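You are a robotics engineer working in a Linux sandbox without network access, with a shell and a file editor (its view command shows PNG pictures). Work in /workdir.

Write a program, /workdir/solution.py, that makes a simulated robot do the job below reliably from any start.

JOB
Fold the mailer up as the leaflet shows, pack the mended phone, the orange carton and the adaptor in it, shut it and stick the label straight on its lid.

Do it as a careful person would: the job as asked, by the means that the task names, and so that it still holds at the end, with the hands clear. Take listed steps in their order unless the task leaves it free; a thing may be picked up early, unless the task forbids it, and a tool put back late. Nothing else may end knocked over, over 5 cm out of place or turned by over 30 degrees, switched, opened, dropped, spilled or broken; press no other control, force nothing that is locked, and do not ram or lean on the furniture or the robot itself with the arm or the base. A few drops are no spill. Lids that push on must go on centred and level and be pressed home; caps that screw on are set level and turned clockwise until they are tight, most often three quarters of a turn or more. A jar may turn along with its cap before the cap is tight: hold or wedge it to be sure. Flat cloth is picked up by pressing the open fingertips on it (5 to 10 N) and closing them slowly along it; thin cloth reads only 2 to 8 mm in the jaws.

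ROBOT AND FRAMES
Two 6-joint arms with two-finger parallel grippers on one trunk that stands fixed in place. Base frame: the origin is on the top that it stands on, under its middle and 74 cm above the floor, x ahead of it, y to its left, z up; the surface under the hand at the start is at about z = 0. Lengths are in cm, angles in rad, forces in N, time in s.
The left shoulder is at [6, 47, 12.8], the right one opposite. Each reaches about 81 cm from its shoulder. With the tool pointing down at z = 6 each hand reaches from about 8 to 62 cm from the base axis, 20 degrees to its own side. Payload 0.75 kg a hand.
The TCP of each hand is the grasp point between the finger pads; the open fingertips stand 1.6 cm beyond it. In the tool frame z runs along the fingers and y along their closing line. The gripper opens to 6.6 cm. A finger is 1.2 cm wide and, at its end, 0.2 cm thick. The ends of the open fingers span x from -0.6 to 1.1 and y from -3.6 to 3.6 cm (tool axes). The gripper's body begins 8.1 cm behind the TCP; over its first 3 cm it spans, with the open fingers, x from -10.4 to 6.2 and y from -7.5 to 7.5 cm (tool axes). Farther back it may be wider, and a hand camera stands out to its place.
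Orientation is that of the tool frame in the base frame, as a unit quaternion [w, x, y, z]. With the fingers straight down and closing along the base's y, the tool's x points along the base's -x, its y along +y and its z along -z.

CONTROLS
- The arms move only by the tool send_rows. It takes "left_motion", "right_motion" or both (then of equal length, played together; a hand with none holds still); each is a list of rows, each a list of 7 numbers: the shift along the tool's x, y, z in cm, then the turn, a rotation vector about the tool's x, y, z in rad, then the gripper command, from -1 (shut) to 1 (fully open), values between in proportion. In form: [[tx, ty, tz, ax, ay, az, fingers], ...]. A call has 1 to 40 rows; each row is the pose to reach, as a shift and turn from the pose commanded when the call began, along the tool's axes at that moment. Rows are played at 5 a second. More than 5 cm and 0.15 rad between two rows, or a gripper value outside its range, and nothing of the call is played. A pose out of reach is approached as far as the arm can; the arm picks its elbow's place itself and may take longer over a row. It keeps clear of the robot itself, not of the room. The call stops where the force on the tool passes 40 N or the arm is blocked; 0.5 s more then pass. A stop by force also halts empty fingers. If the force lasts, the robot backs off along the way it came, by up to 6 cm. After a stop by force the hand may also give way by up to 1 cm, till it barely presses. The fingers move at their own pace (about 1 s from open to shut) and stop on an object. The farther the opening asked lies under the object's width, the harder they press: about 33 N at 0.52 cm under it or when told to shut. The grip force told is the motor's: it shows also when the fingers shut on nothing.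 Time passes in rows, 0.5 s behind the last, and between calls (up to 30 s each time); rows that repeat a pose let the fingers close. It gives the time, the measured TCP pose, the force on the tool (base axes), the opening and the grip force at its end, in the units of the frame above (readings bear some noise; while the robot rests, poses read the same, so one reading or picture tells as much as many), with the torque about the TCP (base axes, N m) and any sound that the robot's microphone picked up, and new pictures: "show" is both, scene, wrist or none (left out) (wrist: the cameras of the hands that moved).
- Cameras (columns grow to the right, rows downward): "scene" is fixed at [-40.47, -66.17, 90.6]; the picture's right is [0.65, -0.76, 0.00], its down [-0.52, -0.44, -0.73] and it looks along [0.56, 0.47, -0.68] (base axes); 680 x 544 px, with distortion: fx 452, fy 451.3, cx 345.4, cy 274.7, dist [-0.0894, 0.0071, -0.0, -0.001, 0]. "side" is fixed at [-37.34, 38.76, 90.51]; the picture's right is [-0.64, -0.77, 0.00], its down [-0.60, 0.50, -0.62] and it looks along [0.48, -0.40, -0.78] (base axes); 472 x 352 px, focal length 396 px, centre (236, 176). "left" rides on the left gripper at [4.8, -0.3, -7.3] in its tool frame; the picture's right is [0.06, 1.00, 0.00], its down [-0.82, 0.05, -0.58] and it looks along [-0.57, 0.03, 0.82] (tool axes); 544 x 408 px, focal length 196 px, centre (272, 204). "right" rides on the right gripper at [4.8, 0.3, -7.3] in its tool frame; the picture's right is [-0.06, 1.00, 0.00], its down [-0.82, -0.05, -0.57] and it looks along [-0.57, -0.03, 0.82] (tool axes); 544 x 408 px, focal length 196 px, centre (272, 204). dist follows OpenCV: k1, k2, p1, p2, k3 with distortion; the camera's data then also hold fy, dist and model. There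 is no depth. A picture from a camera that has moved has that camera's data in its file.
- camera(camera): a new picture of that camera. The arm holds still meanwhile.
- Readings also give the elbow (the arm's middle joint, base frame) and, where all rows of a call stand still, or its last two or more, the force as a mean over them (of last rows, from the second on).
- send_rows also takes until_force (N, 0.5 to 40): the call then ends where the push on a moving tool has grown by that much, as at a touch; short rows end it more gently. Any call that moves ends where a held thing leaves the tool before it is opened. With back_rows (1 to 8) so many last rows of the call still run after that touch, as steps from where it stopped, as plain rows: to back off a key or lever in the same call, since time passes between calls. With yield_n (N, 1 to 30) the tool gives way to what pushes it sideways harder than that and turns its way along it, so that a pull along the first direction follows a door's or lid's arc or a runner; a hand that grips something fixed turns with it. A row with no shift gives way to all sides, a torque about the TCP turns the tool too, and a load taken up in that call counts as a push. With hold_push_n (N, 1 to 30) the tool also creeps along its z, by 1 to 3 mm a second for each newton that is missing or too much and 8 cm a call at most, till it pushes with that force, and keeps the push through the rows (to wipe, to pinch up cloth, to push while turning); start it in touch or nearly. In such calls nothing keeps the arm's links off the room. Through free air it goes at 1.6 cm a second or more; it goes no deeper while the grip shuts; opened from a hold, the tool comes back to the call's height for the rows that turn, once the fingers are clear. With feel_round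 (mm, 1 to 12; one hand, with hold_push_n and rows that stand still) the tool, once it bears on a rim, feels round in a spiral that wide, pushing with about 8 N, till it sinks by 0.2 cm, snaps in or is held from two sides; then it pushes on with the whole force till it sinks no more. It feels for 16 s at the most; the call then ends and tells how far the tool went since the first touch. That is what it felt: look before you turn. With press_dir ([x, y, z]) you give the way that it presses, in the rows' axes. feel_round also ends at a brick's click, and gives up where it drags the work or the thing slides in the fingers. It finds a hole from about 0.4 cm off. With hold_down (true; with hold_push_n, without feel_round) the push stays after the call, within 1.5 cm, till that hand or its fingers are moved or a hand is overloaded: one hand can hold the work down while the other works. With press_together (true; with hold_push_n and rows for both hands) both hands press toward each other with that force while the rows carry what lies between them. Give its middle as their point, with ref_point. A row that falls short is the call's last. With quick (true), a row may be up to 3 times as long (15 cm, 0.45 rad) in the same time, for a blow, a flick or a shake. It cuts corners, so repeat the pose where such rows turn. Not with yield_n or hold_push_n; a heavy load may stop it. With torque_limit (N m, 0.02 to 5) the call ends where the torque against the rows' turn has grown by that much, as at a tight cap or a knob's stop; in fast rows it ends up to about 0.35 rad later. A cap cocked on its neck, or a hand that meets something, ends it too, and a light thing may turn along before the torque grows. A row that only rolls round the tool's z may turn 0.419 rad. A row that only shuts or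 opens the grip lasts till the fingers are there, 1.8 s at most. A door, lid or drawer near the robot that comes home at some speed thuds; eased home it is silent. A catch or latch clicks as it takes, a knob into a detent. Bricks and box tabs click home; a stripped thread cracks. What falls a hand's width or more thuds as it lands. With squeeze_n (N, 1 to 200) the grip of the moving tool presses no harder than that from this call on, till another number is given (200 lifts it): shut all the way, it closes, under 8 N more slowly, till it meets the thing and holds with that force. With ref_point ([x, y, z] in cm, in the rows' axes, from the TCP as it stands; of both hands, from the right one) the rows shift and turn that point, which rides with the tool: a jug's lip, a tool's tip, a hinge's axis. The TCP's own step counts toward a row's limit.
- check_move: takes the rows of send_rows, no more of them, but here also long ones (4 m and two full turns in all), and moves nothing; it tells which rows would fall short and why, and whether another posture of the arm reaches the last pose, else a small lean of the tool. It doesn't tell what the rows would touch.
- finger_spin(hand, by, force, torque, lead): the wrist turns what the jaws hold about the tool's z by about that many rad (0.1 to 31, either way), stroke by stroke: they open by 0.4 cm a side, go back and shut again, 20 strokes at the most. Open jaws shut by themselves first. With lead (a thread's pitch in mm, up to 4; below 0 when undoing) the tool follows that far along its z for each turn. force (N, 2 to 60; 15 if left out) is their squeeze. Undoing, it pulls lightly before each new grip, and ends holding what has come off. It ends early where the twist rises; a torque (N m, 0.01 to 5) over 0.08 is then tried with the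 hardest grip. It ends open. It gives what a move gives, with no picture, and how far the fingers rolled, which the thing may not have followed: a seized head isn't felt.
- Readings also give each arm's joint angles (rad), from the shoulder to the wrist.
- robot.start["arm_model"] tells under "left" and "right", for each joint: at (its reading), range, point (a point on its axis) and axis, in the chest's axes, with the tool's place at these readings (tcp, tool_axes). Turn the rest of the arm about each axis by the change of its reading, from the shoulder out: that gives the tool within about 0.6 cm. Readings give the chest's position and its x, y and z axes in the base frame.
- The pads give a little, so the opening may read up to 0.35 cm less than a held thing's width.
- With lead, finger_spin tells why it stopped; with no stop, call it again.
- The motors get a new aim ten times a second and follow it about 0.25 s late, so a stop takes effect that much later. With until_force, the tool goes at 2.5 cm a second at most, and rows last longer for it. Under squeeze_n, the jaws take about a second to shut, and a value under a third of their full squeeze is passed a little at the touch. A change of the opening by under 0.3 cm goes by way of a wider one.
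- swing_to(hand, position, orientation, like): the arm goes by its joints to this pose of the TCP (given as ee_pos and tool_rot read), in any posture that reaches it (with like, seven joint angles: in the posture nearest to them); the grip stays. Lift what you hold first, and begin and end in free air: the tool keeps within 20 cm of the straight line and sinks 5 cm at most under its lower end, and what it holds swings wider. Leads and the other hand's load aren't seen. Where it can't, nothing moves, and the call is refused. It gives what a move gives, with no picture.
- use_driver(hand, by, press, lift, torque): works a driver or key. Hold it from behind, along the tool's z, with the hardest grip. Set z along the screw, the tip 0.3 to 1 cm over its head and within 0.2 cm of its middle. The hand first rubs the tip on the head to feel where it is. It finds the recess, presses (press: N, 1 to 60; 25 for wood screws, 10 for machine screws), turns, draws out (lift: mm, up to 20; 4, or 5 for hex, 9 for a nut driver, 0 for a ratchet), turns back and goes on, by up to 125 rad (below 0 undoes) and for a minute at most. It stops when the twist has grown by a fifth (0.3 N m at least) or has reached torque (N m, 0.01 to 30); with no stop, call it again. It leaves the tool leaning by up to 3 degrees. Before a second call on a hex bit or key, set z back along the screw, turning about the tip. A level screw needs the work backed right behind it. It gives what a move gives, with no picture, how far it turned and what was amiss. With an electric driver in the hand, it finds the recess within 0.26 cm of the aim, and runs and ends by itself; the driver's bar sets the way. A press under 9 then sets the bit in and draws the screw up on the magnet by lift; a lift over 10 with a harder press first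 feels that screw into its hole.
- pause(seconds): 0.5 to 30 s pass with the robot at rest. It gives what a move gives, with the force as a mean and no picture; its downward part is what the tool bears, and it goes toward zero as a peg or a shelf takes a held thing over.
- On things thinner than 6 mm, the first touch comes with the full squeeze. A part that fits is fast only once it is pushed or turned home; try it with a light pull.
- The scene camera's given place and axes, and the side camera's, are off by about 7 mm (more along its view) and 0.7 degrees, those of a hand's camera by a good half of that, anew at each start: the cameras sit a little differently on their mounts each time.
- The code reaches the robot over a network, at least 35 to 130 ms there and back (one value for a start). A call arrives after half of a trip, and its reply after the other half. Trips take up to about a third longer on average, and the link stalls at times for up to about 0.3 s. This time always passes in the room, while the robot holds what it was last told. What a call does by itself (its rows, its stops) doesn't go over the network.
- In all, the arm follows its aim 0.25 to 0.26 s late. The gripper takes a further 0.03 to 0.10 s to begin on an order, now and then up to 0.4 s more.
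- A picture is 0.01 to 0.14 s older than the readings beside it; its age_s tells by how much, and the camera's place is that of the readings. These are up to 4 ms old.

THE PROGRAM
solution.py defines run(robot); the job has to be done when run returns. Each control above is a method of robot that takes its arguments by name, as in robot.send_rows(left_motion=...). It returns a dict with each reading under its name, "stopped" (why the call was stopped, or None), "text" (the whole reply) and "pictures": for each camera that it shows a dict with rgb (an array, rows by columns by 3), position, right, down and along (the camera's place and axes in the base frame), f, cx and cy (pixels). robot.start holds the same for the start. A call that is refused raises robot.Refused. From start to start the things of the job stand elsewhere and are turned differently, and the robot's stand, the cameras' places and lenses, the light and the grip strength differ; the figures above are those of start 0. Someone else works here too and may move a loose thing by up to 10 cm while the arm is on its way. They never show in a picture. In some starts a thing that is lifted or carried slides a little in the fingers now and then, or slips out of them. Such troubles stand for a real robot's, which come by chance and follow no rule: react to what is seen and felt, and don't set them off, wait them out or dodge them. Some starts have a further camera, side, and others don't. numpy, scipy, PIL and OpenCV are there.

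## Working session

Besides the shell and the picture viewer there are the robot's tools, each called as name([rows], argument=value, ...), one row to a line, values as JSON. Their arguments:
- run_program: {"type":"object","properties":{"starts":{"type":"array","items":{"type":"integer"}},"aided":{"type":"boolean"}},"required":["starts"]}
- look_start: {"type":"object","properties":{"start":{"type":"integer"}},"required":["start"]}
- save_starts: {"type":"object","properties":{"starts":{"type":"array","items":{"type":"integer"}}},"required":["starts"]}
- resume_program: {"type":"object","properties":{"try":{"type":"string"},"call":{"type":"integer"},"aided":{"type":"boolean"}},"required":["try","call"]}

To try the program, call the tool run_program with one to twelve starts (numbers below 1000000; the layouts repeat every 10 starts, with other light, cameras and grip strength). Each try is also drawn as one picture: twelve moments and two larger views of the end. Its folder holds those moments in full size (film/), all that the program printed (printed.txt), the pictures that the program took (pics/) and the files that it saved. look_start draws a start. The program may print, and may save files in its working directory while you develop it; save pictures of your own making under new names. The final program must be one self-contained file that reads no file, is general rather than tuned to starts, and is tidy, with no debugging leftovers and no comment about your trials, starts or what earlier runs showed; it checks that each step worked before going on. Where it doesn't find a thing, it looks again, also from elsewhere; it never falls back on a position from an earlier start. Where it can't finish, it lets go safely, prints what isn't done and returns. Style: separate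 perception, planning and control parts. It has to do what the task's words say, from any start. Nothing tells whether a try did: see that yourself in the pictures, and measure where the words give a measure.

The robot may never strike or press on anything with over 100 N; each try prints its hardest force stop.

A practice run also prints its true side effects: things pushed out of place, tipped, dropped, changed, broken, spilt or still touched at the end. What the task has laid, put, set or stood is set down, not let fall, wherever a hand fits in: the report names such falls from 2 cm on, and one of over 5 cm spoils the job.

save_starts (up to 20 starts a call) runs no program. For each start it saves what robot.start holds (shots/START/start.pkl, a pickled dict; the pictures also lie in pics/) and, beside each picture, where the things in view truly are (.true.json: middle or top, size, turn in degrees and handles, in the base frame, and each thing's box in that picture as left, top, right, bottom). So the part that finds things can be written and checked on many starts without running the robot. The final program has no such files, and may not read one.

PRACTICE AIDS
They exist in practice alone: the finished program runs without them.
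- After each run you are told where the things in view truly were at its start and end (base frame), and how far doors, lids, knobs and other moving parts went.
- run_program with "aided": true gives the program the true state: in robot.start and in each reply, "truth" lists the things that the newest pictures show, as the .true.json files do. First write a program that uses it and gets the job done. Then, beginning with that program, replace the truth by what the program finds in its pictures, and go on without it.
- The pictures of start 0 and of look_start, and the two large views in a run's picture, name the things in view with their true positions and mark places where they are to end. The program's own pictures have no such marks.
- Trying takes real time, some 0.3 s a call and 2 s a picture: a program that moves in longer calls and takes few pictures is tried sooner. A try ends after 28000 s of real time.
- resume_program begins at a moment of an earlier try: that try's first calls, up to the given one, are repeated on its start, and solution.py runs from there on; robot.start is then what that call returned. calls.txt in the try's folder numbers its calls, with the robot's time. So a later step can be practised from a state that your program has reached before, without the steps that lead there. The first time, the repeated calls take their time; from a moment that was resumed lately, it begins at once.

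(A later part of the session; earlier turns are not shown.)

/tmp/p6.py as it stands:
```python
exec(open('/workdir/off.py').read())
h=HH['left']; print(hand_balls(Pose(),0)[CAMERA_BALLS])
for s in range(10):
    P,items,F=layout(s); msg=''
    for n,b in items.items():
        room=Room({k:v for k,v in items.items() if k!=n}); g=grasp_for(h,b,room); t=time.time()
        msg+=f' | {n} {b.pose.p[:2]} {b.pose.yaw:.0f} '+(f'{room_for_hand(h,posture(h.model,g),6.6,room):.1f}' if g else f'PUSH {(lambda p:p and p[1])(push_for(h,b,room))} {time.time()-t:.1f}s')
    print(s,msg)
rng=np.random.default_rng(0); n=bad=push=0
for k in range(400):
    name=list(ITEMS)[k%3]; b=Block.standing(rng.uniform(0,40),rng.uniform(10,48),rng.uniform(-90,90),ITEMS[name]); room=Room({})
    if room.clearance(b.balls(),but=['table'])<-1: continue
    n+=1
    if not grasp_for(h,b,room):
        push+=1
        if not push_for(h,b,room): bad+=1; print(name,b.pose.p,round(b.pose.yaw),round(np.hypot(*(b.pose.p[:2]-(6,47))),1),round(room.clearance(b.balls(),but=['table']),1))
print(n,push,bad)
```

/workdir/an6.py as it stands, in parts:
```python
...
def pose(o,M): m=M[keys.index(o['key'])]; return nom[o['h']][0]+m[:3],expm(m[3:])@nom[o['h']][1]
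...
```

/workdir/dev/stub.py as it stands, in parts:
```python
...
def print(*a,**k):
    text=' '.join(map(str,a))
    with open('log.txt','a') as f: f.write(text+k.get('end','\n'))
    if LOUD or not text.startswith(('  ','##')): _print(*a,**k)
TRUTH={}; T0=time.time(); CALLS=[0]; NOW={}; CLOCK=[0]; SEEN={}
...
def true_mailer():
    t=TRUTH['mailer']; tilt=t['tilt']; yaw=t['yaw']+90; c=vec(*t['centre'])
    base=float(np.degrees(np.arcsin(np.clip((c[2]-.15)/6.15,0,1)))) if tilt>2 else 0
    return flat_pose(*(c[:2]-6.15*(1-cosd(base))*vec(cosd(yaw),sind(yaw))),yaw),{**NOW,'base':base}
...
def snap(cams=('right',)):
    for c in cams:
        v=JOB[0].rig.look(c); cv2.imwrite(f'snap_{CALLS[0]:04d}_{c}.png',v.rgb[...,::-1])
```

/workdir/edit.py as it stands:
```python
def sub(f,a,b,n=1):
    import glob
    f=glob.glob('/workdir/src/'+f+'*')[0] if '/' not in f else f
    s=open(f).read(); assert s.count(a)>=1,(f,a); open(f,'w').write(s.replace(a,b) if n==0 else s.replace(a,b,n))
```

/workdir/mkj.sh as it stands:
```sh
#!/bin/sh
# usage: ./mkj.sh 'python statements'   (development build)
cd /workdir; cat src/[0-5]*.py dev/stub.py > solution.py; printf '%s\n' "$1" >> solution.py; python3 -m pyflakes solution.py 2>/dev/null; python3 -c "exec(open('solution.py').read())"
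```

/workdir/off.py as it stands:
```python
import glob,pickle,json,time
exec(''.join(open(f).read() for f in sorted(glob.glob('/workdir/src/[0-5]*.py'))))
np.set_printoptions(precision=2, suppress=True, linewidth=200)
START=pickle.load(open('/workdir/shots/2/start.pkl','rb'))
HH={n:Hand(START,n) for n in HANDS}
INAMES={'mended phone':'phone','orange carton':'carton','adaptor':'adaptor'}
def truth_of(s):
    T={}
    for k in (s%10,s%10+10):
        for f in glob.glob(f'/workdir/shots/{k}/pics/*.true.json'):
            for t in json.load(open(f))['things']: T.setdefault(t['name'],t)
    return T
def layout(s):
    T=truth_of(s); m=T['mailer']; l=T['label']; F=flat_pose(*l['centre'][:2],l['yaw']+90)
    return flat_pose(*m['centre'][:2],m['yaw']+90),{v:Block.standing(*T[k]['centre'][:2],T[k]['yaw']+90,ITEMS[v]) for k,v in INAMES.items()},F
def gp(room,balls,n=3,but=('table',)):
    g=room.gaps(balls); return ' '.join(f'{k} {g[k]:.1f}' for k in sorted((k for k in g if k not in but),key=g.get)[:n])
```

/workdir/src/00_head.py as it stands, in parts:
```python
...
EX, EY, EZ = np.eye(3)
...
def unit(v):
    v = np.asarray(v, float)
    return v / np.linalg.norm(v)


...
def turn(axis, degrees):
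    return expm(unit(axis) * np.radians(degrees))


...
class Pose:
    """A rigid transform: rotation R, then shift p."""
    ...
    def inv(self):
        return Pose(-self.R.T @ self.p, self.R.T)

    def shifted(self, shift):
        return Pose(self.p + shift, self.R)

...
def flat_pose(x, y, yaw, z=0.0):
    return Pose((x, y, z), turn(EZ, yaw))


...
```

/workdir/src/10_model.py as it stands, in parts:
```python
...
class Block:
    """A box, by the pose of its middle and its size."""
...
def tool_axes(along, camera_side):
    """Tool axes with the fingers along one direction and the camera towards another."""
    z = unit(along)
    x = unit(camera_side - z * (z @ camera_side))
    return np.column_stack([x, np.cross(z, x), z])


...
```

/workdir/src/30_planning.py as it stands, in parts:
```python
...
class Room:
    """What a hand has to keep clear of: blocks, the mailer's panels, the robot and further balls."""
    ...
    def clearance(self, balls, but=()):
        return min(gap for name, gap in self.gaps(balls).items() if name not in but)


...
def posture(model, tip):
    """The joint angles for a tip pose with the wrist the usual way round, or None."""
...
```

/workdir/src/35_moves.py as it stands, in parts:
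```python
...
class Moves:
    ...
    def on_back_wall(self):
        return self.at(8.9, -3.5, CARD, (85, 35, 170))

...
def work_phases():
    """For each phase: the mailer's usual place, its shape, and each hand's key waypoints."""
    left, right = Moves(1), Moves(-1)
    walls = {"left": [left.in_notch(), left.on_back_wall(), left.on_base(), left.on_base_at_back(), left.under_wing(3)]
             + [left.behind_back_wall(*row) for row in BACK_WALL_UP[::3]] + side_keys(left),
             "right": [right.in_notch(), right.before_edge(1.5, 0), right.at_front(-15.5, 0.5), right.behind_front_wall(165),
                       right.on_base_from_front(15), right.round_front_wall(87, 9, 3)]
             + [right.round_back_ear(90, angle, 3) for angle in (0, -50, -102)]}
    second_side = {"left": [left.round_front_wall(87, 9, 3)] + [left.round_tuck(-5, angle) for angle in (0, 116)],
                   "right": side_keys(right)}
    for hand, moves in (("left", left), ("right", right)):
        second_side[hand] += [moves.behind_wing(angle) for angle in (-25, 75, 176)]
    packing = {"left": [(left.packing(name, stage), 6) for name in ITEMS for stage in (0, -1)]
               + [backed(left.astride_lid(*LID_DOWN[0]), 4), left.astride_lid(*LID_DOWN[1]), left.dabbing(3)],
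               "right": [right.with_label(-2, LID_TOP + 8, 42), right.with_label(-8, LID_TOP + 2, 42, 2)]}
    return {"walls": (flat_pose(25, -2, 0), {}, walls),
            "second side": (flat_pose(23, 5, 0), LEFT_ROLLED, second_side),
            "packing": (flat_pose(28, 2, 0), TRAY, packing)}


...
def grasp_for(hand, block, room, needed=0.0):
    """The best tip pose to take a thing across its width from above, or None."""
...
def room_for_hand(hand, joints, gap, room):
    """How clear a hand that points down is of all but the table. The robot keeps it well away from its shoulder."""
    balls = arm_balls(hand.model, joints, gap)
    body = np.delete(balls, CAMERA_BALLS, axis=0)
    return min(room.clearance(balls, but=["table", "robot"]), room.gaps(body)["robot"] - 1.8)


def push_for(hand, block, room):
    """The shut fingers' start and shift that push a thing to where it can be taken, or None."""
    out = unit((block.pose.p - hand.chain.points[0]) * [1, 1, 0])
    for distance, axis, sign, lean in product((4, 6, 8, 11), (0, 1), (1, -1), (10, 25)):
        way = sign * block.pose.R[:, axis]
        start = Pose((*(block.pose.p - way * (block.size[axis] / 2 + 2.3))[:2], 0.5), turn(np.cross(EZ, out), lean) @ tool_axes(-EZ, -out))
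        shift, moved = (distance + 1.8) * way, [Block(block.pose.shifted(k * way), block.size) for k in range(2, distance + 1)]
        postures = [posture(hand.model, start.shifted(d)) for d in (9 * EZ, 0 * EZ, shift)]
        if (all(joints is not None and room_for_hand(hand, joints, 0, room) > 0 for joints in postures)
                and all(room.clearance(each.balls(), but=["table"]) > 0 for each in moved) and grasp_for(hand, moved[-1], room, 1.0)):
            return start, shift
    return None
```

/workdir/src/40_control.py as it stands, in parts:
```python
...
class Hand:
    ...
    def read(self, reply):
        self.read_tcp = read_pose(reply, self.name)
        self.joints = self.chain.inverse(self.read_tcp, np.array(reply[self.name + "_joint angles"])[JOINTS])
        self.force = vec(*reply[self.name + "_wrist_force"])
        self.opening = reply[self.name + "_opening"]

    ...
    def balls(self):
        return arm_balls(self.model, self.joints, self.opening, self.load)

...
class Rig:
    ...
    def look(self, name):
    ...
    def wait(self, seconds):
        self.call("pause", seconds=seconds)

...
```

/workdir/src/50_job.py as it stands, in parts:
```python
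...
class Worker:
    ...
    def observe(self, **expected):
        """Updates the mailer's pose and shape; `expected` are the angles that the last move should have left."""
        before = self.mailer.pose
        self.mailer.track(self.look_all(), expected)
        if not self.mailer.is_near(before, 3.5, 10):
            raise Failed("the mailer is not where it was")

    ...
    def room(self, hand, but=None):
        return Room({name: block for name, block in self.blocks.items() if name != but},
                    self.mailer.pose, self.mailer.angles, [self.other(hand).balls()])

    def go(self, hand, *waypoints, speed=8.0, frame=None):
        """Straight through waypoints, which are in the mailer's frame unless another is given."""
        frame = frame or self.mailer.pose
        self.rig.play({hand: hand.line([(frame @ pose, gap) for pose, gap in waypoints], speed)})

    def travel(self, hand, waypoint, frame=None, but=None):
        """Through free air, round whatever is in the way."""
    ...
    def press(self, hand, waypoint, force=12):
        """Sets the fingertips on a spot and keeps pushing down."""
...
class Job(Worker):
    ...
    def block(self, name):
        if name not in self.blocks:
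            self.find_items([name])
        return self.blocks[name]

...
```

```bash
cd /workdir; python3 - <<'EOF'
exec(open('/workdir/edit.py').read())
sub('35','"walls": (flat_pose(25, -2, 0)','"walls": (flat_pose(24, -4, 0)')
EOF
cat > /tmp/p7.py <<'EOF'
exec(open('/workdir/off.py').read())
hand=h=HH['left']
for s in (2,4,6):
    P,items,F=layout(s); block=items['carton']; room=Room({k:v for k,v in items.items() if k!='carton'})
    out = unit((block.pose.p - hand.chain.points[0]) * [1, 1, 0])
    for distance, axis, sign, lean in product((4,8,11), (0, 1), (1, -1), (10, 25,35)):
        way = sign * block.pose.R[:, axis]
        if way@out<-.5: continue
        start = Pose((*(block.pose.p - way * (block.size[axis] / 2 + 2.3))[:2], 0.5), turn(np.cross(EZ, out), lean) @ tool_axes(-EZ, -out))
        shift, moved = (distance + 1.8) * way, [Block(block.pose.shifted(k * way), block.size) for k in range(2, distance + 1)]
        postures = [posture(hand.model, start.shifted(d)) for d in (9 * EZ, 0 * EZ, shift)]
        print(s,distance,way[:2],lean,[None if q is None else round(room_for_hand(hand,q,0,room),1) for q in postures],round(min(room.clearance(each.balls(), but=["table"]) for each in moved),1),bool(grasp_for(hand,moved[-1],room,1.0)),bool(grasp_for(hand,moved[-1],room)))
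EOF
python3 /tmp/p7.py | sed 's/np.float64//g'
```

```text
2 4 [ 0.94 -0.34] 10 [(0.6), (-1.6), (-0.2)] 0.5 False False
2 4 [ 0.94 -0.34] 25 [(0.9), (-0.4), (0.8)] 0.5 False False
2 4 [ 0.94 -0.34] 35 [(1.0), (-0.0), (1.1)] 0.5 False False
2 4 [-0.94  0.34] 10 [(4.3), (2.2), (-0.3)] -0.3 False False
2 4 [-0.94  0.34] 25 [(4.4), (3.4), (0.7)] -0.3 False False
2 4 [-0.94  0.34] 35 [(4.5), (3.3), (1.0)] -0.3 False False
2 4 [-0.34 -0.94] 10 [(-2.3), (-4.5), (0.9)] 1.9 False False
2 4 [-0.34 -0.94] 25 [(-1.9), (-3.5), (1.8)] 1.9 False False
2 4 [-0.34 -0.94] 35 [(-1.9), (-3.1), (2.1)] 1.9 False False
2 8 [ 0.94 -0.34] 10 [(0.6), (-1.6), (1.4)] 0.5 False True
2 8 [ 0.94 -0.34] 25 [(0.9), (-0.4), (2.6)] 0.5 False True
2 8 [ 0.94 -0.34] 35 [(1.0), (-0.0), (2.9)] 0.5 False True
2 8 [-0.94  0.34] 10 [(4.3), (2.2), (-1.4)] -0.3 False False
2 8 [-0.94  0.34] 25 [(4.4), (3.4), (-0.3)] -0.3 False False
2 8 [-0.94  0.34] 35 [(4.5), (3.3), (0.0)] -0.3 False False
2 8 [-0.34 -0.94] 10 [(-2.3), (-4.5), (1.8)] -1.8 False False
2 8 [-0.34 -0.94] 25 [(-1.9), (-3.5), (1.1)] -1.8 False False
2 8 [-0.34 -0.94] 35 [(-1.9), (-3.1), (0.6)] -1.8 False False
2 11 [ 0.94 -0.34] 10 [(0.6), (-1.6), (3.1)] 0.5 True True
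2 11 [ 0.94 -0.34] 25 [(0.9), (-0.4), (4.4)] 0.5 True True
2 11 [ 0.94 -0.34] 35 [(1.0), (-0.0), (3.5)] 0.5 True True
2 11 [-0.94  0.34] 10 [(4.3), (2.2), (-1.5)] -0.3 False False
2 11 [-0.94  0.34] 25 [(4.4), (3.4), (-0.4)] -0.3 False False
2 11 [-0.94  0.34] 35 [(4.5), (3.3), (0.1)] -0.3 False False
2 11 [-0.34 -0.94] 10 [(-2.3), (-4.5), (-0.5)] -1.8 False True
2 11 [-0.34 -0.94] 25 [(-1.9), (-3.5), (-0.6)] -1.8 False True
2 11 [-0.34 -0.94] 35 [(-1.9), (-3.1), (-0.7)] -1.8 False True
4 4 [0.74 0.67] 10 [(6.4), (1.0), (3.0)] 3.6 False False
4 4 [0.74 0.67] 25 [(6.5), (0.6), (4.0)] 3.6 False False
4 4 [0.74 0.67] 35 [(6.5), (0.4), (4.2)] 3.6 False False
4 4 [-0.74 -0.67] 10 [(4.8), (2.6), (3.1)] -0.1 False False
4 4 [-0.74 -0.67] 25 [(4.9), (3.8), (4.0)] -0.1 False False
4 4 [-0.74 -0.67] 35 [(4.9), (4.2), (4.3)] -0.1 False False
4 4 [ 0.67 -0.74] 10 [(0.6), (-1.5), (4.2)] 3.9 True True
4 4 [ 0.67 -0.74] 25 [(0.7), (-0.5), (5.2)] 3.9 True True
4 4 [ 0.67 -0.74] 35 [(0.7), (-0.2), (5.4)] 3.9 True True
4 8 [0.74 0.67] 10 [(6.4), (1.0), (2.6)] 3.6 False False
4 8 [0.74 0.67] 25 [(6.5), (0.6), (3.7)] 3.6 False False
4 8 [0.74 0.67] 35 [(6.5), (0.4), (4.1)] 3.6 False False
4 8 [-0.74 -0.67] 10 [(4.8), (2.6), (2.2)] -1.8 False False
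4 8 [-0.74 -0.67] 25 [(4.9), (3.8), (1.9)] -1.8 False False
4 8 [-0.74 -0.67] 35 [(4.9), (4.2), (1.7)] -1.8 False False
4 8 [ 0.67 -0.74] 10 [(0.6), (-1.5), (7.0)] 3.9 True True
4 8 [ 0.67 -0.74] 25 [(0.7), (-0.5), (6.2)] 3.9 True True
4 8 [ 0.67 -0.74] 35 [(0.7), (-0.2), (3.6)] 3.9 True True
4 11 [0.74 0.67] 10 [(6.4), (1.0), (2.9)] 3.6 False True
4 11 [0.74 0.67] 25 [(6.5), (0.6), (4.1)] 3.6 False True
4 11 [0.74 0.67] 35 [(6.5), (0.4), (4.5)] 3.6 False True
4 11 [-0.74 -0.67] 10 [(4.8), (2.6), (0.4)] -1.8 False False
4 11 [-0.74 -0.67] 25 [(4.9), (3.8), (0.0)] -1.8 False False
4 11 [-0.74 -0.67] 35 [(4.9), (4.2), (-0.2)] -1.8 False False
4 11 [ 0.67 -0.74] 10 [(0.6), (-1.5), (8.4)] 3.9 True True
4 11 [ 0.67 -0.74] 25 [(0.7), (-0.5), (5.5)] 3.9 True True
4 11 [ 0.67 -0.74] 35 [(0.7), (-0.2), (3.0)] 3.9 True True
6 4 [0.74 0.67] 10 [(6.0), (4.0), (4.5)] 5.2 False True
6 4 [0.74 0.67] 25 [(6.1), (3.4), (5.5)] 5.2 False True
6 4 [0.74 0.67] 35 [(6.2), (2.8), (5.7)] 5.2 False True
6 4 [-0.74 -0.67] 10 [(7.8), (5.8), (4.4)] 3.4 False False
6 4 [-0.74 -0.67] 25 [(7.9), (7.0), (5.4)] 3.4 False False
6 4 [-0.74 -0.67] 35 [(7.9), (7.3), (5.7)] 3.4 False False
6 4 [ 0.67 -0.74] 10 [(1.9), (-0.0), (5.6)] 4.5 True True
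6 4 [ 0.67 -0.74] 25 [(2.0), (0.9), (6.6)] 4.5 True True
6 4 [ 0.67 -0.74] 35 [(2.1), (1.3), (5.9)] 4.5 True True
6 8 [0.74 0.67] 10 [(6.0), (4.0), (5.3)] 5.2 True True
6 8 [0.74 0.67] 25 [(6.1), (3.4), (6.5)] 5.2 True True
6 8 [0.74 0.67] 35 [(6.2), (2.8), (6.8)] 5.2 True True
6 8 [-0.74 -0.67] 10 [(7.8), (5.8), (3.9)] 1.8 False True
6 8 [-0.74 -0.67] 25 [(7.9), (7.0), (4.4)] 1.8 False True
6 8 [-0.74 -0.67] 35 [(7.9), (7.3), (3.6)] 1.8 False True
6 8 [ 0.67 -0.74] 10 [(1.9), (-0.0), (6.3)] 3.8 True True
6 8 [ 0.67 -0.74] 25 [(2.0), (0.9), (6.2)] 3.8 True True
6 8 [ 0.67 -0.74] 35 [(2.1), (1.3), (6.1)] 3.8 True True
6 11 [0.74 0.67] 10 [(6.0), (4.0), (6.4)] 5.2 True True
6 11 [0.74 0.67] 25 [(6.1), (3.4), (7.7)] 5.2 True True
6 11 [0.74 0.67] 35 [(6.2), (2.8), (8.1)] 5.2 True True
6 11 [-0.74 -0.67] 10 [(7.8), (5.8), (3.1)] 0.4 False True
6 11 [-0.74 -0.67] 25 [(7.9), (7.0), (2.4)] 0.4 False True
6 11 [-0.74 -0.67] 35 [(7.9), (7.3), (1.8)] 0.4 False True
6 11 [ 0.67 -0.74] 10 [(1.9), (-0.0), (6.0)] 3.8 True True
6 11 [ 0.67 -0.74] 25 [(2.0), (0.9), (6.2)] 3.8 True True
6 11 [ 0.67 -0.74] 35 [(2.1), (1.3), (6.3)] 3.8 True True
```

```bash
cd /workdir; python3 - <<'EOF'
exec(open('/workdir/edit.py').read())
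s=open('src/35_moves.py').read()
s=s[:s.index('def push_for')]+'''def push_for(hand, block, room):
    """The best start and shift of the shut fingers to push a thing to where it can be taken, or None."""
    out, options = unit((block.pose.p - hand.chain.points[0]) * [1, 1, 0]), []
    for distance, axis, sign, lean in product((5, 8, 11, 14), (0, 1), (1, -1), (10, 25)):
        way = sign * block.pose.R[:, axis]
        start = Pose((*(block.pose.p - way * (block.size[axis] / 2 + 2.1))[:2], 0.5), turn(np.cross(EZ, out), lean) @ tool_axes(-EZ, -out))
        shift, moved = (distance + 1.6) * way, [Block(block.pose.shifted(k * way), block.size) for k in range(2, distance + 1)]
        postures = [posture(hand.model, start.shifted(d)) for d in (9 * EZ, 0 * EZ, shift)]
        if all(joints is not None for joints in postures) and grasp_for(hand, moved[-1], room, 0.7):
            clearance = min([room_for_hand(hand, joints, 0, room) for joints in postures]
                            + [room.clearance(each.balls(), but=["table"]) for each in moved])
            if clearance > -1.2:
                options.append((min(clearance, 1) - distance / 10, start, shift))
    return max(options, key=lambda option: option[0])[1:] if options else None
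'''
open('src/35_moves.py','w').write(s)
EOF
python3 /tmp/p6.py;  ./mkj.sh ""
```

```text
[[ 3.5  0.  -9.9  1.1]
 [ 5.2  0.  -9.7  1.2]]
0  | phone [ 5.2 25.9] -3 2.4 | carton [20.1 32.6] 3 2.1 | adaptor [17.3 22.6] -12 3.2
1  | phone [ 5.1 24.5] 0 3.6 | carton [21.1 25.7] -19 4.2 | adaptor [26.9 18.1] -10 3.0
2  | phone [ 6.2 21.9] -18 4.1 | carton [ 6.2 33.3] -20 PUSH [11.84 -4.31  0.  ] 0.5s | adaptor [27.7 23.9] -18 12.6
3  | phone [ 4.4 19.4] 28 7.7 | carton [26.3 31.7] -5 3.2 | adaptor [20. 24.] -20 2.1
4  | phone [ 5.6 23.2] 10 4.7 | carton [15.2 32.7] 42 PUSH [11.59 10.44  0.  ] 0.4s | adaptor [33.2 15.6] 12 12.6
5  | phone [ 6.3 23.5] 21 4.4 | carton [23.7 32.3] -18 5.1 | adaptor [29.1 22.3] -23 4.4
6  | phone [ 2.7 24.6] -4 3.7 | carton [20.5 35.6] 42 PUSH [4.9  4.42 0.  ] 0.5s | adaptor [17.8 23.4] -14 4.1
7  | phone [ 5.5 20.3] 3 7.4 | carton [19.4 35.7] -28 2.0 | adaptor [18.6 23. ] 11 5.3
8  | phone [ 4.7 22.7] 25 5.4 | carton [19.8 30.6] 10 2.9 | adaptor [25.9 20.4] 3 4.4
9  | phone [ 6.5 25.7] 11 2.4 | carton [30.3 26.9] 7 7.2 | adaptor [19.7 19.6] -9 5.9
phone [ 6.08 32.42  0.8 ] 35 14.6 -0.6
phone [ 5.72 10.52  0.8 ] -12 36.5 4.0
adaptor [17.15 41.81  1.05] -87 12.3 -0.9
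phone [ 0.98 35.01  0.8 ] -16 13.0 -0.2
carton [13.69 34.9   0.8 ] 78 14.3 -0.0
324 36 5
```

```bash
cd /workdir; for f in runs/105_start*/log.txt runs/111_start*/log.txt runs/113_start*/log.txt; do echo $f $(grep -c "^lift the front" $f) $(sed -n '/## 2 /,/## 3/p' $f | grep -o "ERR.*\]\|DEBUG lift[^[]*\[[^]]*\]" | tr '\n' ' '); done | cut -c1-330
```

```text
runs/105_start110/log.txt 1 ERR [-0.3 -0.02] ERR [-0.3 0.03] ERR [-0.37 0.05] ERR [-0.32 -0.08] ERR [-0.32 0.06]
runs/105_start111/log.txt 1 ERR [-0.03 -0.04] ERR [-0.14 0.01] ERR [-0.27 0.11] ERR [-0.17 -0.03] ERR [-0.05 -0.03]
runs/105_start114/log.txt 0 ERR [0.09 0.18] ERR [0.16 0.16]
runs/105_start115/log.txt 0 ERR [0.04 0.29] ERR [0.15 0.33]
runs/105_start118/log.txt 0 ERR [-0.11 0.21] ERR [-0.07 0.15]
runs/105_start119/log.txt 0
runs/111_start122/log.txt 0 ERR [-0.32 0.08] DEBUG lift -0.25 -0.11 [-5.46 9.4 ] DEBUG lift -0.28 -0.16 [-8.32 15.33] ERR [-0.25 0.07]
runs/111_start123/log.txt 1 ERR [ 0.1 -0.16] DEBUG lift -0.31 -0.18 [-5.52 9.46] DEBUG lift -0.29 -0.17 [-8.85 15.36] ERR [ 0.08 -0.15] ERR [-0.01 -0.11] ERR [ 0.07 -0.13] DEBUG lift -0.31 -0.21 [-4.35 9.46] DEBUG lift -0.28 -0.3 [-8.48 15.26] ERR [ 0.16 -0.05]
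runs/111_start124/log.txt 1 ERR [0.16 0.29] DEBUG lift -0.22 -0.16 [-5.82 9.63] DEBUG lift -0.22 -0.15 [-8.83 15.45] ERR [0.15 0.26] ERR [0.08 0.18] ERR [0.12 0.28] DEBUG lift -0.17 -0.23 [-4.31 9.7 ] DEBUG lift -0.16 -0.28 [-8.51 15.58] ERR [0.14 0.23]
runs/111_start126/log.txt 1 ERR [0.31 0.24] DEBUG lift -0.24 -0.12 [-5.31 9.49] DEBUG lift -0.24 -0.12 [-8.77 15.47] ERR [0.31 0.26] ERR [0.19 0.24] ERR [0.27 0.32] DEBUG lift -0.26 -0.22 [-4.2 9.79] DEBUG lift -0.23 -0.2 [-8.55 15.47] ERR [0.39 0.39]
runs/111_start127/log.txt 0 ERR [-0.28 0.13] DEBUG lift -0.2 -0.13 [-5.72 9.59] DEBUG lift -0.17 -0.11 [-8.32 15.49] ERR [-0.26 0.15]
runs/111_start129/log.txt 0 ERR [-0.33 -0.05] DEBUG lift -0.05 -0.11 [-3.54 9.94] DEBUG lift -0.07 -0.16 [-8.44 15.57] ERR [-0.15 -0.11]
runs/113_start123/log.txt 0 ERR [ 0.14 -0.09] ERR [ 0.16 -0.08]
runs/113_start124/log.txt 2 ERR [0.24 0.16] ERR [0.15 0.28] ERR [0.08 0.22] ERR [0.12 0.19] ERR [0.13 0.25] ERR [0.09 0.18] ERR [0.13 0.27] ERR [0.22 0.22]
runs/113_start127/log.txt 0 ERR [-0.37 0.15] ERR [-0.29 0.19]
runs/113_start129/log.txt 0 ERR [-0.38 0.05] ERR [-0.26 -0.08]
runs/113_start133/log.txt 0 ERR [ 0.15 -0.11] ERR [ 0.12 -0.14]
runs/113_start134/log.txt 0 ERR [ 0.03 -0.08] ERR [ 0.08 -0.02]
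runs/113_start137/log.txt 0 ERR [-0.28 0.07] ERR [-0.21 0.12]
runs/113_start139/log.txt 0 ERR [-0.41 -0.01] ERR [-0.36 0.08]
```

```bash
cd /workdir; cat > /tmp/x1.py <<'EOF'
RESUME='113_start124/state_02.pkl'; LOUD=True
def EXP(self):
    hand, edge = self.right, self.right.moves.before_edge
    self.press(self.left, self.left.moves.on_back_wall(), 18)
    self.travel(hand, edge(1.5, 4))
    self.observe()
    def offset():
        u, _, z = (self.mailer.pose.inv() @ hand.tip).p - edge(0, 0)[0].p
        return -u, z
    def tell(t):
        self.rig.look('scene'); P,A=true_mailer(); print(t,'off',np.round(offset(),2),'F',(P.R.T@hand.force).round(0),'FL',(P.R.T@self.left.force).round(0),'tilt',TRUTH['mailer']['tilt'],'back',A.get('back'),'front',A.get('front'),P.p[:2],round(P.yaw,1))
    for top in (30,30):
        self.go(hand, edge(1.5, 4), edge(0.9, 0.7), speed=15)
        self.go(hand, edge(0.9, -0.4), speed=3)
        floor = offset()[1]; tell('floor')
        self.go(hand, edge(-2, floor - 0.1), speed=2)
        touch = offset()[0]; tell('touch')
        for angle in (3,6,9,12,18,24,30):
            self.go(hand, edge(max(touch, -0.4) - 2.8 if angle < 32 else touch - 0.7, floor, angle), speed=11); tell(angle)
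        self.go(hand, *[edge(touch + 0.2 * k, floor, top * (1 - k / 8)) for k in range(1, 5)], edge(1.5, floor, 0.35 * top), speed=10); tell('off')
EOF
./mkj.sh "$(cat /tmp/x1.py)"
```

```text
(no output)
```

resume_program(try="113_start124", call=76, aided=true)

```text
start 124: the program ran to its end; ended at 160 s after 51 calls; force stops 0; side effects: send box back is still touched; picture: runs/114_start124/film.png
truly, at the start (base frame, cm): mailer middle [17.5, -6.2, 0.2], turned -90.0 degrees; mended phone middle [5.6, 23.2, 0.8], turned -80.0 degrees; mailer inside top [17.9, -6.2, 0.3], turned -90.0 degrees; orange carton middle [15.2, 32.7, 0.8], turned -48.0 degrees; adaptor middle [33.2, 15.6, 1.1], turned -78.0 degrees; label middle [29.4, -33.5, 7.5], turned -90.0 degrees; mailer lid middle [36.8, -6.2, 0.2], turned to -0.0 degrees (shut 90.0, open 0.0); mailer back wall middle [27.3, -6.2, 0.2], turned to -0.0 degrees (shut 90.0, open 0.0); mailer right lid wing middle [36.8, -18.0, 0.2], turned to 0.0 degrees (shut 90.0, open 0.0); mailer tuck flap middle [46.0, -6.2, 0.2], turned to -0.0 degrees (shut 90.0, open 0.0); mailer right back ear middle [27.1, -18.9, 0.2], turned to 0.0 degrees (shut 90.0, open 0.0); mailer left lid wing middle [36.8, 5.7, 0.2], turned to 0.0 degrees (shut 90.0, open 0.0); mailer left back ear middle [27.1, 6.6, 0.2], turned to 0.0 degrees (shut 90.0, open 0.0); mailer left inner wall middle [17.6, 15.5, 0.2], turned to 0.0 degrees (shut 90.0, open 0.0); mailer left wall top middle [17.6, 11.6, 0.2], turned to 0.0 degrees (shut 90.0, open 0.0); mailer left outer wall middle [17.6, 7.7, 0.2], turned to 0.0 degrees (shut 90.0, open 0.0)
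truly, at the end (base frame, cm): mailer middle [22.9, -0.9, 0.2], turned -86.0 degrees; mended phone middle [30.1, 34.0, 0.8], turned 61.0 degrees; mailer inside top [23.3, -0.8, 0.3], turned -86.0 degrees; orange carton middle [15.2, 32.7, 0.8], turned -48.0 degrees; adaptor middle [36.9, 39.7, 1.1], turned -104.0 degrees; label middle [29.4, -33.5, 7.5], turned -90.0 degrees; mailer back wall middle [32.6, -0.1, 0.2], turned to 0.2 degrees (shut 90.0, open 0.0); mailer front wall middle [13.2, -1.6, 0.2], turned to -0.3 degrees (shut 90.0, open 0.0); mailer right front ear middle [14.3, -14.3, 0.2], turned to -0.1 degrees (shut 90.0, open 0.0); mailer right back ear middle [33.4, -12.9, 0.2], turned to 0.2 degrees (shut 90.0, open 0.0); mailer lid middle [42.1, 0.6, 0.2], turned to 0.0 degrees (shut 90.0, open 0.0); mailer right lid wing middle [43.0, -11.3, 0.2], turned to 0.1 degrees (shut 90.0, open 0.0); mailer right outer wall middle [23.9, -14.7, 0.2], turned to 0.1 degrees (shut 90.0, open 0.0); mailer left back ear middle [31.5, 12.6, 0.2], turned to 0.0 degrees (shut 90.0, open 0.0); mailer left lid wing middle [41.2, 12.4, 0.2], turned to 0.0 degrees (shut 90.0, open 0.0); mailer right wall top middle [24.2, -18.6, 0.2], turned to 0.0 degrees (shut 90.0, open 0.0)
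truly, parts that move: mailer lid turns from 90 (shut) to 0 (open) degrees: -0 at the start, -0 to -0 on the way, 0 at the end; mailer back wall turns from 90 (shut) to 0 (open) degrees: -0 at the start, -0 to 9.8 on the way, 0.2 at the end; mailer right lid wing turns from 90 (shut) to 0 (open) degrees: 0 at the start, 0 to 0.1 on the way, 0.1 at the end; mailer tuck flap turns from 90 (shut) to 0 (open) degrees: -0 at the start, -0 to -0 on the way, -0 at the end; mailer right back ear turns from 90 (shut) to 0 (open) degrees: 0 at the start, 0 to 0.2 on the way, 0.2 at the end; mailer left lid wing turns from 90 (shut) to 0 (open) degrees: 0 at the start, 0 to 0 on the way, 0 at the end; mailer left back ear turns from 90 (shut) to 0 (open) degrees: 0 at the start, 0 to 0 on the way, 0 at the end; mailer left inner wall turns from 90 (shut) to 0 (open) degrees: 0 at the start, 0 to 0 on the way, 0 at the end
  c85 [22.8 -1. ] 5 t0   [t2] ERR [0.24 0.15] -0.2 
floor off [ 0.82 -0.19] F [-2. -2. 12.] FL [  1. -10.  22.] tilt 0 back 0.0 front 0.0 [22.8 -1. ] 5.0
touch off [-0.18 -0.22] F [-10. -12.   4.] FL [ 2. -8. 22.] tilt 0 back 0.0 front -0.0 [22.8 -1. ] 5.0
3 off [-0.24  0.45] F [-12.  -3.  -8.] FL [ 3. -9. 23.] tilt 2 back 2.1 front -0.0 [22.9 -1. ] 4.0
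6 off [-0.28  1.57] F [-11.  -1.  -8.] FL [ 3. -9. 23.] tilt 5 back 4.8 front 1.8 [22.88 -1.  ] 4.0
9 off [-0.4   2.54] F [-11.  -4.  -8.] FL [  1. -10.  23.] tilt 7 back 7.1 front 3.4 [22.85 -0.9 ] 4.0
12 off [-0.57  3.61] F [-11.  -3.  -7.] FL [ 1. -9. 24.] tilt 10 back 9.6 front 5.2 [22.91 -0.91] 4.0
18 off [-4.08  5.87] F [ 2.  1. -7.] FL [ 2. -8. 24.] tilt 0 back 0.3 front -0.6 [22.9 -0.9] 4.0
24 off [-4.73  7.75] F [ 1.  2. -7.] FL [ 2. -9. 23.] tilt 0 back 0.3 front -0.6 [22.9 -0.9] 4.0
30 off [-5.65  9.55] F [ 1.  2. -6.] FL [ 2. -8. 23.] tilt 0 back 0.2 front -0.6 [22.9 -0.9] 4.0
off off [1.15 3.34] F [-0.  2.  4.] FL [  3. -10.  23.] tilt 0 back 0.2 front -0.6 [22.9 -0.9] 4.0
floor off [ 0.92 -0.18] F [-1.  2. 11.] FL [ 2. -9. 23.] tilt 0 back 0.2 front -0.6 [22.9 -0.9] 4.0
touch off [-0.16 -0.21] F [ -9. -11.   4.] FL [ 1. -9. 24.] tilt 0 back 0.2 front -0.5 [22.9 -0.9] 4.0
3 off [-0.21  0.51] F [-11.  -1.  -8.] FL [ 1. -8. 24.] tilt 2 back 2.3 front 0.1 [22.9 -0.9] 4.0
6 off [-0.29  1.61] F [-11.  -2.  -7.] FL [ 2. -9. 25.] tilt 5 back 4.8 front 1.9 [22.88 -0.9 ] 4.0
9 off [-0.4   2.67] F [-12.  -3.  -6.] FL [  1. -10.  24.] tilt 7 back 7.3 front 3.7 [22.85 -0.9 ] 4.0
12 off [-0.6   3.68] F [-10.  -2.  -6.] FL [  3. -10.  24.] tilt 10 back 9.8 front 5.5 [22.91 -0.91] 4.0
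18 off [-1.76  5.83] F [-3.  2. -6.] FL [ 3. -9. 27.] tilt 0 back 0.3 front -0.3 [22.9 -0.9] 4.0
24 off [-4.58  7.91] F [ 0.  2. -6.] FL [ 2. -9. 25.] tilt 0 back 0.2 front -0.3 [22.9 -0.9] 4.0
30 off [-5.52  9.59] F [ 0.  2. -6.] FL [ 2. -8. 23.] tilt 0 back 0.2 front -0.3 [22.9 -0.9] 4.0
off off [1.02 3.39] F [0. 1. 4.] FL [ 2. -9. 23.] tilt 0 back 0.2 front -0.3 [22.9 -0.9] 4.0
```

```bash
cd /workdir; cat > /tmp/x1.py <<'EOF'
RESUME='113_start124/state_02.pkl'; LOUD=True
def EXP(self):
    hand, edge = self.right, self.right.moves.before_edge
    self.press(self.left, self.left.moves.on_back_wall(), 18)
    self.travel(hand, edge(1.5, 4))
    self.observe()
    def offset():
        u, _, z = (self.mailer.pose.inv() @ hand.tip).p - edge(0, 0)[0].p
        return -u, z
    def tell(t):
        self.rig.look('scene'); P,A=true_mailer(); print(t,'off',np.round(offset(),2),'F',(P.R.T@hand.force).round(0),'tilt',TRUTH['mailer']['tilt'],'back',A.get('back'),'front',A.get('front'))
    for top in (30,):
        self.go(hand, edge(1.5, 4), edge(0.9, 0.7), speed=15)
        self.go(hand, edge(0.9, -0.4), speed=3)
        floor = offset()[1]; tell('floor')
        self.go(hand, edge(-2, floor - 0.1), speed=2)
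        touch = offset()[0]; tell('touch'); snap()
        for angle in (6,12,13,14,15,16,17,18):
            self.go(hand, edge(max(touch, -0.4) - 2.8 if angle < 32 else touch - 0.7, floor, angle), speed=11); tell(angle); snap()
        self.go(hand, *[edge(touch + 0.2 * k, floor, top * (1 - k / 8)) for k in range(1, 5)], edge(1.5, floor, 0.35 * top), speed=10); tell('off')
EOF
./mkj.sh "$(cat /tmp/x1.py)"
```

```text
(no output)
```

resume_program(try="113_start124", call=76, aided=true)

```text
start 124: the program ran to its end; ended at 149 s after 41 calls; force stops 0; side effects: send box back is still touched; picture: runs/115_start124/film.png
truly, at the start (base frame, cm): mailer middle [17.5, -6.2, 0.2], turned -90.0 degrees; mended phone middle [5.6, 23.2, 0.8], turned -80.0 degrees; mailer inside top [17.9, -6.2, 0.3], turned -90.0 degrees; orange carton middle [15.2, 32.7, 0.8], turned -48.0 degrees; adaptor middle [33.2, 15.6, 1.1], turned -78.0 degrees; label middle [29.4, -33.5, 7.5], turned -90.0 degrees; mailer lid middle [36.8, -6.2, 0.2], turned to -0.0 degrees (shut 90.0, open 0.0); mailer back wall middle [27.3, -6.2, 0.2], turned to -0.0 degrees (shut 90.0, open 0.0); mailer right lid wing middle [36.8, -18.0, 0.2], turned to 0.0 degrees (shut 90.0, open 0.0); mailer tuck flap middle [46.0, -6.2, 0.2], turned to -0.0 degrees (shut 90.0, open 0.0); mailer right back ear middle [27.1, -18.9, 0.2], turned to 0.0 degrees (shut 90.0, open 0.0); mailer left lid wing middle [36.8, 5.7, 0.2], turned to 0.0 degrees (shut 90.0, open 0.0); mailer left back ear middle [27.1, 6.6, 0.2], turned to 0.0 degrees (shut 90.0, open 0.0); mailer left inner wall middle [17.6, 15.5, 0.2], turned to 0.0 degrees (shut 90.0, open 0.0); mailer left wall top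 middle [17.6, 11.6, 0.2], turned to 0.0 degrees (shut 90.0, open 0.0); mailer left outer wall middle [17.6, 7.7, 0.2], turned to 0.0 degrees (shut 90.0, open 0.0)
truly, at the end (base frame, cm): mailer middle [22.9, -0.9, 0.2], turned -86.0 degrees; mended phone middle [30.1, 34.0, 0.8], turned 61.0 degrees; mailer inside top [23.3, -0.9, 0.3], turned -86.0 degrees; orange carton middle [15.2, 32.7, 0.8], turned -48.0 degrees; adaptor middle [36.9, 39.7, 1.1], turned -104.0 degrees; label middle [29.4, -33.5, 7.5], turned -90.0 degrees; mailer back wall middle [32.6, -0.2, 0.2], turned to 0.4 degrees (shut 90.0, open 0.0); mailer front wall middle [13.2, -1.6, 0.3], turned to -0.1 degrees (shut 90.0, open 0.0); mailer right front ear middle [14.3, -14.4, 0.3], turned to 0.0 degrees (shut 90.0, open 0.0); mailer right back ear middle [33.4, -12.9, 0.2], turned to 0.2 degrees (shut 90.0, open 0.0); mailer lid middle [42.1, 0.6, 0.2], turned to 0.1 degrees (shut 90.0, open 0.0); mailer right lid wing middle [43.0, -11.3, 0.2], turned to 0.1 degrees (shut 90.0, open 0.0); mailer right outer wall middle [23.9, -14.8, 0.2], turned to 0.0 degrees (shut 90.0, open 0.0); mailer left back ear middle [31.4, 12.5, 0.2], turned to 0.0 degrees (shut 90.0, open 0.0); mailer left lid wing middle [41.2, 12.4, 0.2], turned to 0.0 degrees (shut 90.0, open 0.0); mailer right wall top middle [24.2, -18.6, 0.2], turned to 0.0 degrees (shut 90.0, open 0.0)
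truly, parts that move: mailer lid turns from 90 (shut) to 0 (open) degrees: -0 at the start, -0 to 0.1 on the way, 0.1 at the end; mailer back wall turns from 90 (shut) to 0 (open) degrees: -0 at the start, -0 to 14.8 on the way, 0.4 at the end; mailer right lid wing turns from 90 (shut) to 0 (open) degrees: 0 at the start, 0 to 0.1 on the way, 0.1 at the end; mailer tuck flap turns from 90 (shut) to 0 (open) degrees: -0 at the start, -0 to -0 on the way, -0 at the end; mailer right back ear turns from 90 (shut) to 0 (open) degrees: 0 at the start, 0 to 0.2 on the way, 0.2 at the end; mailer left lid wing turns from 90 (shut) to 0 (open) degrees: 0 at the start, 0 to 0 on the way, 0 at the end; mailer left back ear turns from 90 (shut) to 0 (open) degrees: 0 at the start, 0 to 0 on the way, 0 at the end; mailer left inner wall turns from 90 (shut) to 0 (open) degrees: 0 at the start, 0 to 0 on the way, 0 at the end
  c85 [22.8 -1. ] 5 t0   [t2] ERR [0.24 0.19] -0.3 
floor off [ 0.82 -0.2 ] F [-1. -0. 12.] tilt 0 back 0.0 front 0.0
touch off [-0.17 -0.2 ] F [ -9. -11.   3.] tilt 0 back 0.0 front 0.0
6 off [-0.3   1.59] F [-12.  -1.  -8.] tilt 5 back 4.8 front 1.8
12 off [-0.59  3.58] F [-10.  -3.  -6.] tilt 10 back 9.7 front 5.1
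13 off [-0.69  3.95] F [-11.  -4.  -6.] tilt 10 back 10.5 front 5.8
14 off [-0.75  4.26] F [-11.  -3.  -6.] tilt 11 back 11.3 front 6.3
15 off [-0.83  4.63] F [-10.  -3.  -6.] tilt 12 back 12.2 front 6.9
16 off [-0.93  4.94] F [-12.  -2.  -6.] tilt 13 back 12.9 front 7.5
17 off [-1.03  5.29] F [-11.  -2.  -6.] tilt 14 back 13.8 front 8.1
18 off [-1.16  5.72] F [-10.  -3.  -5.] tilt 15 back 14.8 front 8.8
off off [1.21 3.34] F [-1.  1.  5.] tilt 0 back 0.4 front -0.1
```

```bash
cd /workdir; python3 -c "
import cv2,glob,numpy as np
F=sorted(glob.glob('runs/115_start124/snap*')); I=[cv2.resize(cv2.imread(f)[100:260,40:240],None,fx=1.8,fy=1.8,interpolation=cv2.INTER_CUBIC) for f in F]
I=[cv2.imread(f)[60:300,:] for f in F]
cv2.imwrite('pics/a.png',np.vstack([np.hstack(I[k:k+2]) for k in (0,2,4,6)]))"
```

```text
(no output)
```

View /workdir/pics/a.png

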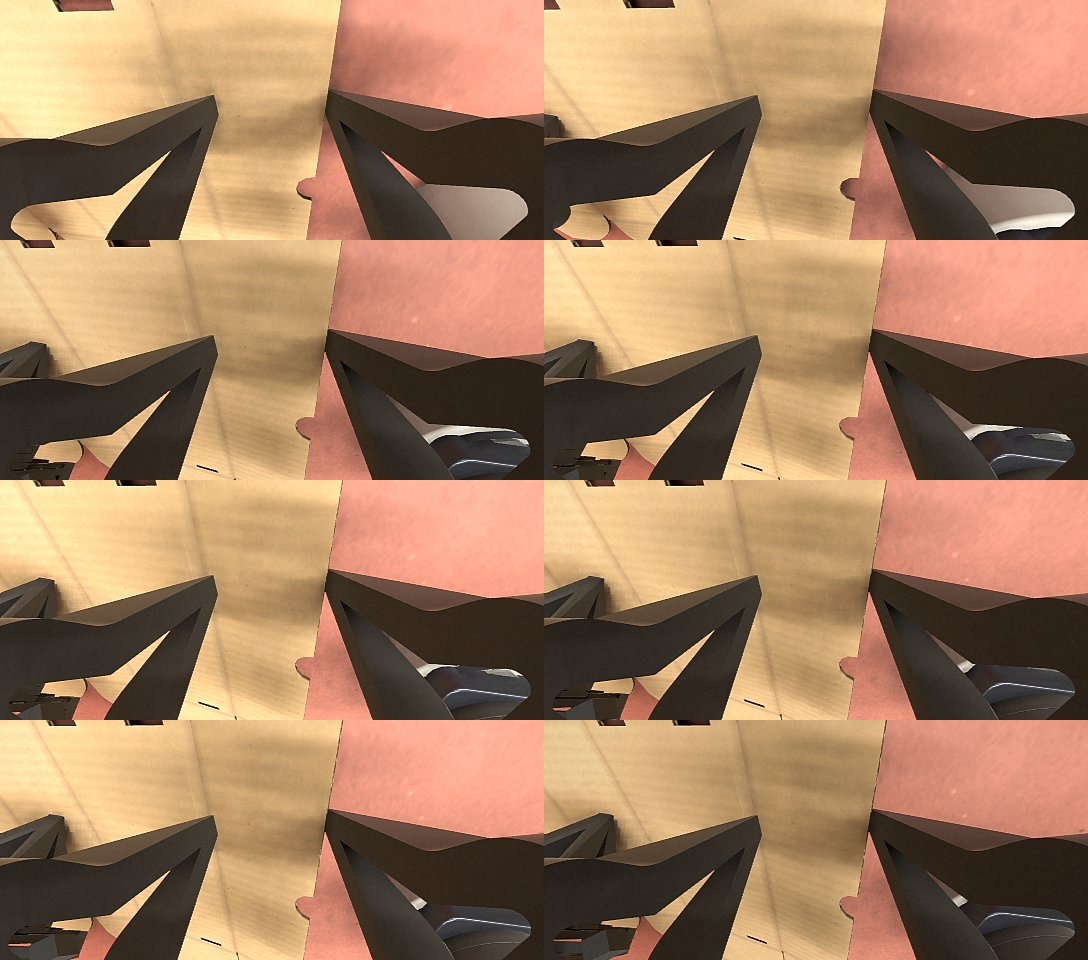

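```bash
cd /workdir; cat > /tmp/x1.py <<'EOF'
RESUME='113_start124/state_02.pkl'; LOUD=True
def EXP(self):
    hand, edge = self.right, self.right.moves.before_edge
    self.press(self.left, self.left.moves.on_back_wall(), 18)
    self.travel(hand, edge(1.5, 4))
    self.observe()
    def offset():
        u, _, z = (self.mailer.pose.inv() @ hand.tip).p - edge(0, 0)[0].p
        return -u, z
    def tell(t):
        self.rig.look('scene'); P,A=true_mailer(); print(t,'off',np.round(offset(),2),'F',(P.R.T@hand.force).round(0),'tilt',TRUTH['mailer']['tilt'],'back',A.get('back'),'front',A.get('front'))
    for top in (30,54):
        self.go(hand, edge(1.5, 4), edge(0.9, 0.7), speed=15)
        self.go(hand, edge(0.9, -0.4), speed=3)
        floor = offset()[1]; tell('floor')
        self.go(hand, edge(-2, floor - 0.1), speed=2)
        touch = offset()[0]; tell('touch')
        self.go(hand, *[edge(max(touch, -0.4) - 2.8 if angle < 32 else touch - 0.7, floor, angle) for angle in range(6, top + 1, 6)], speed=SP); tell('top')
        self.go(hand, *[edge(touch + 0.2 * k, floor, top * (1 - k / 8)) for k in range(1, 5)], edge(1.5, floor, 0.35 * top), speed=10); tell('off')
SP=2.5
EOF
./mkj.sh "$(cat /tmp/x1.py)"
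```

```text
(no output)
```

resume_program(try="113_start124", call=76, aided=true)

```text
start 124: the program ran to its end; ended at 164 s after 28 calls; force stops 0; side effects: send box back is still touched; picture: runs/116_start124/film.png
truly, at the start (base frame, cm): mailer middle [17.5, -6.2, 0.2], turned -90.0 degrees; mended phone middle [5.6, 23.2, 0.8], turned -80.0 degrees; mailer inside top [17.9, -6.2, 0.3], turned -90.0 degrees; orange carton middle [15.2, 32.7, 0.8], turned -48.0 degrees; adaptor middle [33.2, 15.6, 1.1], turned -78.0 degrees; label middle [29.4, -33.5, 7.5], turned -90.0 degrees; mailer lid middle [36.8, -6.2, 0.2], turned to -0.0 degrees (shut 90.0, open 0.0); mailer back wall middle [27.3, -6.2, 0.2], turned to -0.0 degrees (shut 90.0, open 0.0); mailer right lid wing middle [36.8, -18.0, 0.2], turned to 0.0 degrees (shut 90.0, open 0.0); mailer tuck flap middle [46.0, -6.2, 0.2], turned to -0.0 degrees (shut 90.0, open 0.0); mailer right back ear middle [27.1, -18.9, 0.2], turned to 0.0 degrees (shut 90.0, open 0.0); mailer left lid wing middle [36.8, 5.7, 0.2], turned to 0.0 degrees (shut 90.0, open 0.0); mailer left back ear middle [27.1, 6.6, 0.2], turned to 0.0 degrees (shut 90.0, open 0.0); mailer left inner wall middle [17.6, 15.5, 0.2], turned to 0.0 degrees (shut 90.0, open 0.0); mailer left wall top middle [17.6, 11.6, 0.2], turned to 0.0 degrees (shut 90.0, open 0.0); mailer left outer wall middle [17.6, 7.7, 0.2], turned to 0.0 degrees (shut 90.0, open 0.0)
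truly, at the end (base frame, cm): mailer middle [22.9, -0.9, 0.2], turned -86.0 degrees; mended phone middle [30.1, 34.0, 0.8], turned 61.0 degrees; mailer inside top [23.3, -0.8, 0.3], turned -86.0 degrees; orange carton middle [15.2, 32.7, 0.8], turned -48.0 degrees; adaptor middle [36.9, 39.7, 1.1], turned -104.0 degrees; label middle [29.4, -33.5, 7.5], turned -90.0 degrees; mailer back wall middle [32.6, -0.1, 0.2], turned to 0.2 degrees (shut 90.0, open 0.0); mailer front wall middle [13.2, -1.6, 0.2], turned to -0.5 degrees (shut 90.0, open 0.0); mailer right back ear middle [33.4, -12.9, 0.2], turned to 0.2 degrees (shut 90.0, open 0.0); mailer lid middle [42.1, 0.6, 0.2], turned to 0.0 degrees (shut 90.0, open 0.0); mailer right front ear middle [14.3, -14.3, 0.2], turned to -0.1 degrees (shut 90.0, open 0.0); mailer right lid wing middle [43.0, -11.3, 0.2], turned to 0.1 degrees (shut 90.0, open 0.0); mailer right outer wall middle [23.9, -14.7, 0.2], turned to 0.0 degrees (shut 90.0, open 0.0); mailer left back ear middle [31.5, 12.6, 0.2], turned to 0.0 degrees (shut 90.0, open 0.0); mailer left lid wing middle [41.2, 12.4, 0.2], turned to 0.0 degrees (shut 90.0, open 0.0); mailer right wall top middle [24.2, -18.6, 0.2], turned to 0.0 degrees (shut 90.0, open 0.0)
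truly, parts that move: mailer lid turns from 90 (shut) to 0 (open) degrees: -0 at the start, -0 to -0 on the way, 0 at the end; mailer back wall turns from 90 (shut) to 0 (open) degrees: -0 at the start, -0 to 0.2 on the way, 0.2 at the end; mailer right lid wing turns from 90 (shut) to 0 (open) degrees: 0 at the start, 0 to 0.1 on the way, 0.1 at the end; mailer tuck flap turns from 90 (shut) to 0 (open) degrees: -0 at the start, -0 to -0 on the way, -0 at the end; mailer right back ear turns from 90 (shut) to 0 (open) degrees: 0 at the start, 0 to 0.2 on the way, 0.2 at the end; mailer left lid wing turns from 90 (shut) to 0 (open) degrees: 0 at the start, 0 to 0 on the way, 0 at the end; mailer left back ear turns from 90 (shut) to 0 (open) degrees: 0 at the start, 0 to 0 on the way, 0 at the end; mailer left inner wall turns from 90 (shut) to 0 (open) degrees: 0 at the start, 0 to 0 on the way, 0 at the end
  c85 [22.8 -1. ] 5 t0   [t2] ERR [0.24 0.15] -0.2 
floor off [ 0.84 -0.18] F [-0.  0. 12.] tilt 0 back 0.0 front 0.0
touch off [-0.18 -0.21] F [-10. -15.   5.] tilt 0 back 0.0 front -0.0
top off [-5.63  9.5 ] F [-0.  2. -7.] tilt 0 back 0.2 front -0.6
off off [1.17 3.4 ] F [0. 1. 4.] tilt 0 back 0.2 front -0.6
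floor off [ 0.75 -0.18] F [-1. -0. 13.] tilt 0 back 0.2 front -0.6
touch off [-0.17 -0.19] F [ -9. -13.   4.] tilt 0 back 0.2 front -0.6
top off [-8.81 15.62] F [ -4. -11.  -3.] tilt 0 back 0.2 front -0.5
off off [0.39 6.11] F [-1.  1.  5.] tilt 0 back 0.2 front -0.5
```

```bash
cd /workdir; cat > /tmp/x1.py <<'EOF'
RESUME='113_start124/state_02.pkl'; LOUD=True
def EXP(self):
    hand, edge = self.right, self.right.moves.before_edge
    self.press(self.left, self.left.moves.on_back_wall(), 18)
    self.travel(hand, edge(1.5, 4))
    self.observe()
    def offset():
        u, _, z = (self.mailer.pose.inv() @ hand.tip).p - edge(0, 0)[0].p
        return -u, z
    def tell(t):
        self.rig.look('scene'); P,A=true_mailer(); print(t,'off',np.round(offset(),2),'tilt',TRUTH['mailer']['tilt'],'back',A.get('back'),'front',A.get('front'),end=' | ')
    for top in TOPS:
        self.go(hand, edge(1.5, 3), edge(0.9, 0.7), speed=15)
        self.go(hand, edge(0.9, -0.4), speed=3)
        floor = offset()[1]
        self.go(hand, edge(-2, floor - 0.1), speed=2)
        touch = offset()[0]; tell('touch')
        self.go(hand, *[edge(max(touch, -0.4) - 2.8 if angle < 32 else touch - 0.7, floor, angle) for angle in np.linspace(0, top, top//6+1)[1:]], speed=SP); tell('top')
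        if top<40: self.rig.wait(WAIT); tell('held')
        self.go(hand, *[edge(touch + 0.2 * k, floor, top * (1 - k / 8)) for k in range(1, 5)], edge(1.5, floor, 0.35 * top), speed=10); tell('off'); print()
SP=11; TOPS=(12,18,27,54); WAIT=6
EOF
./mkj.sh "$(cat /tmp/x1.py)"
```

```text
(no output)
```

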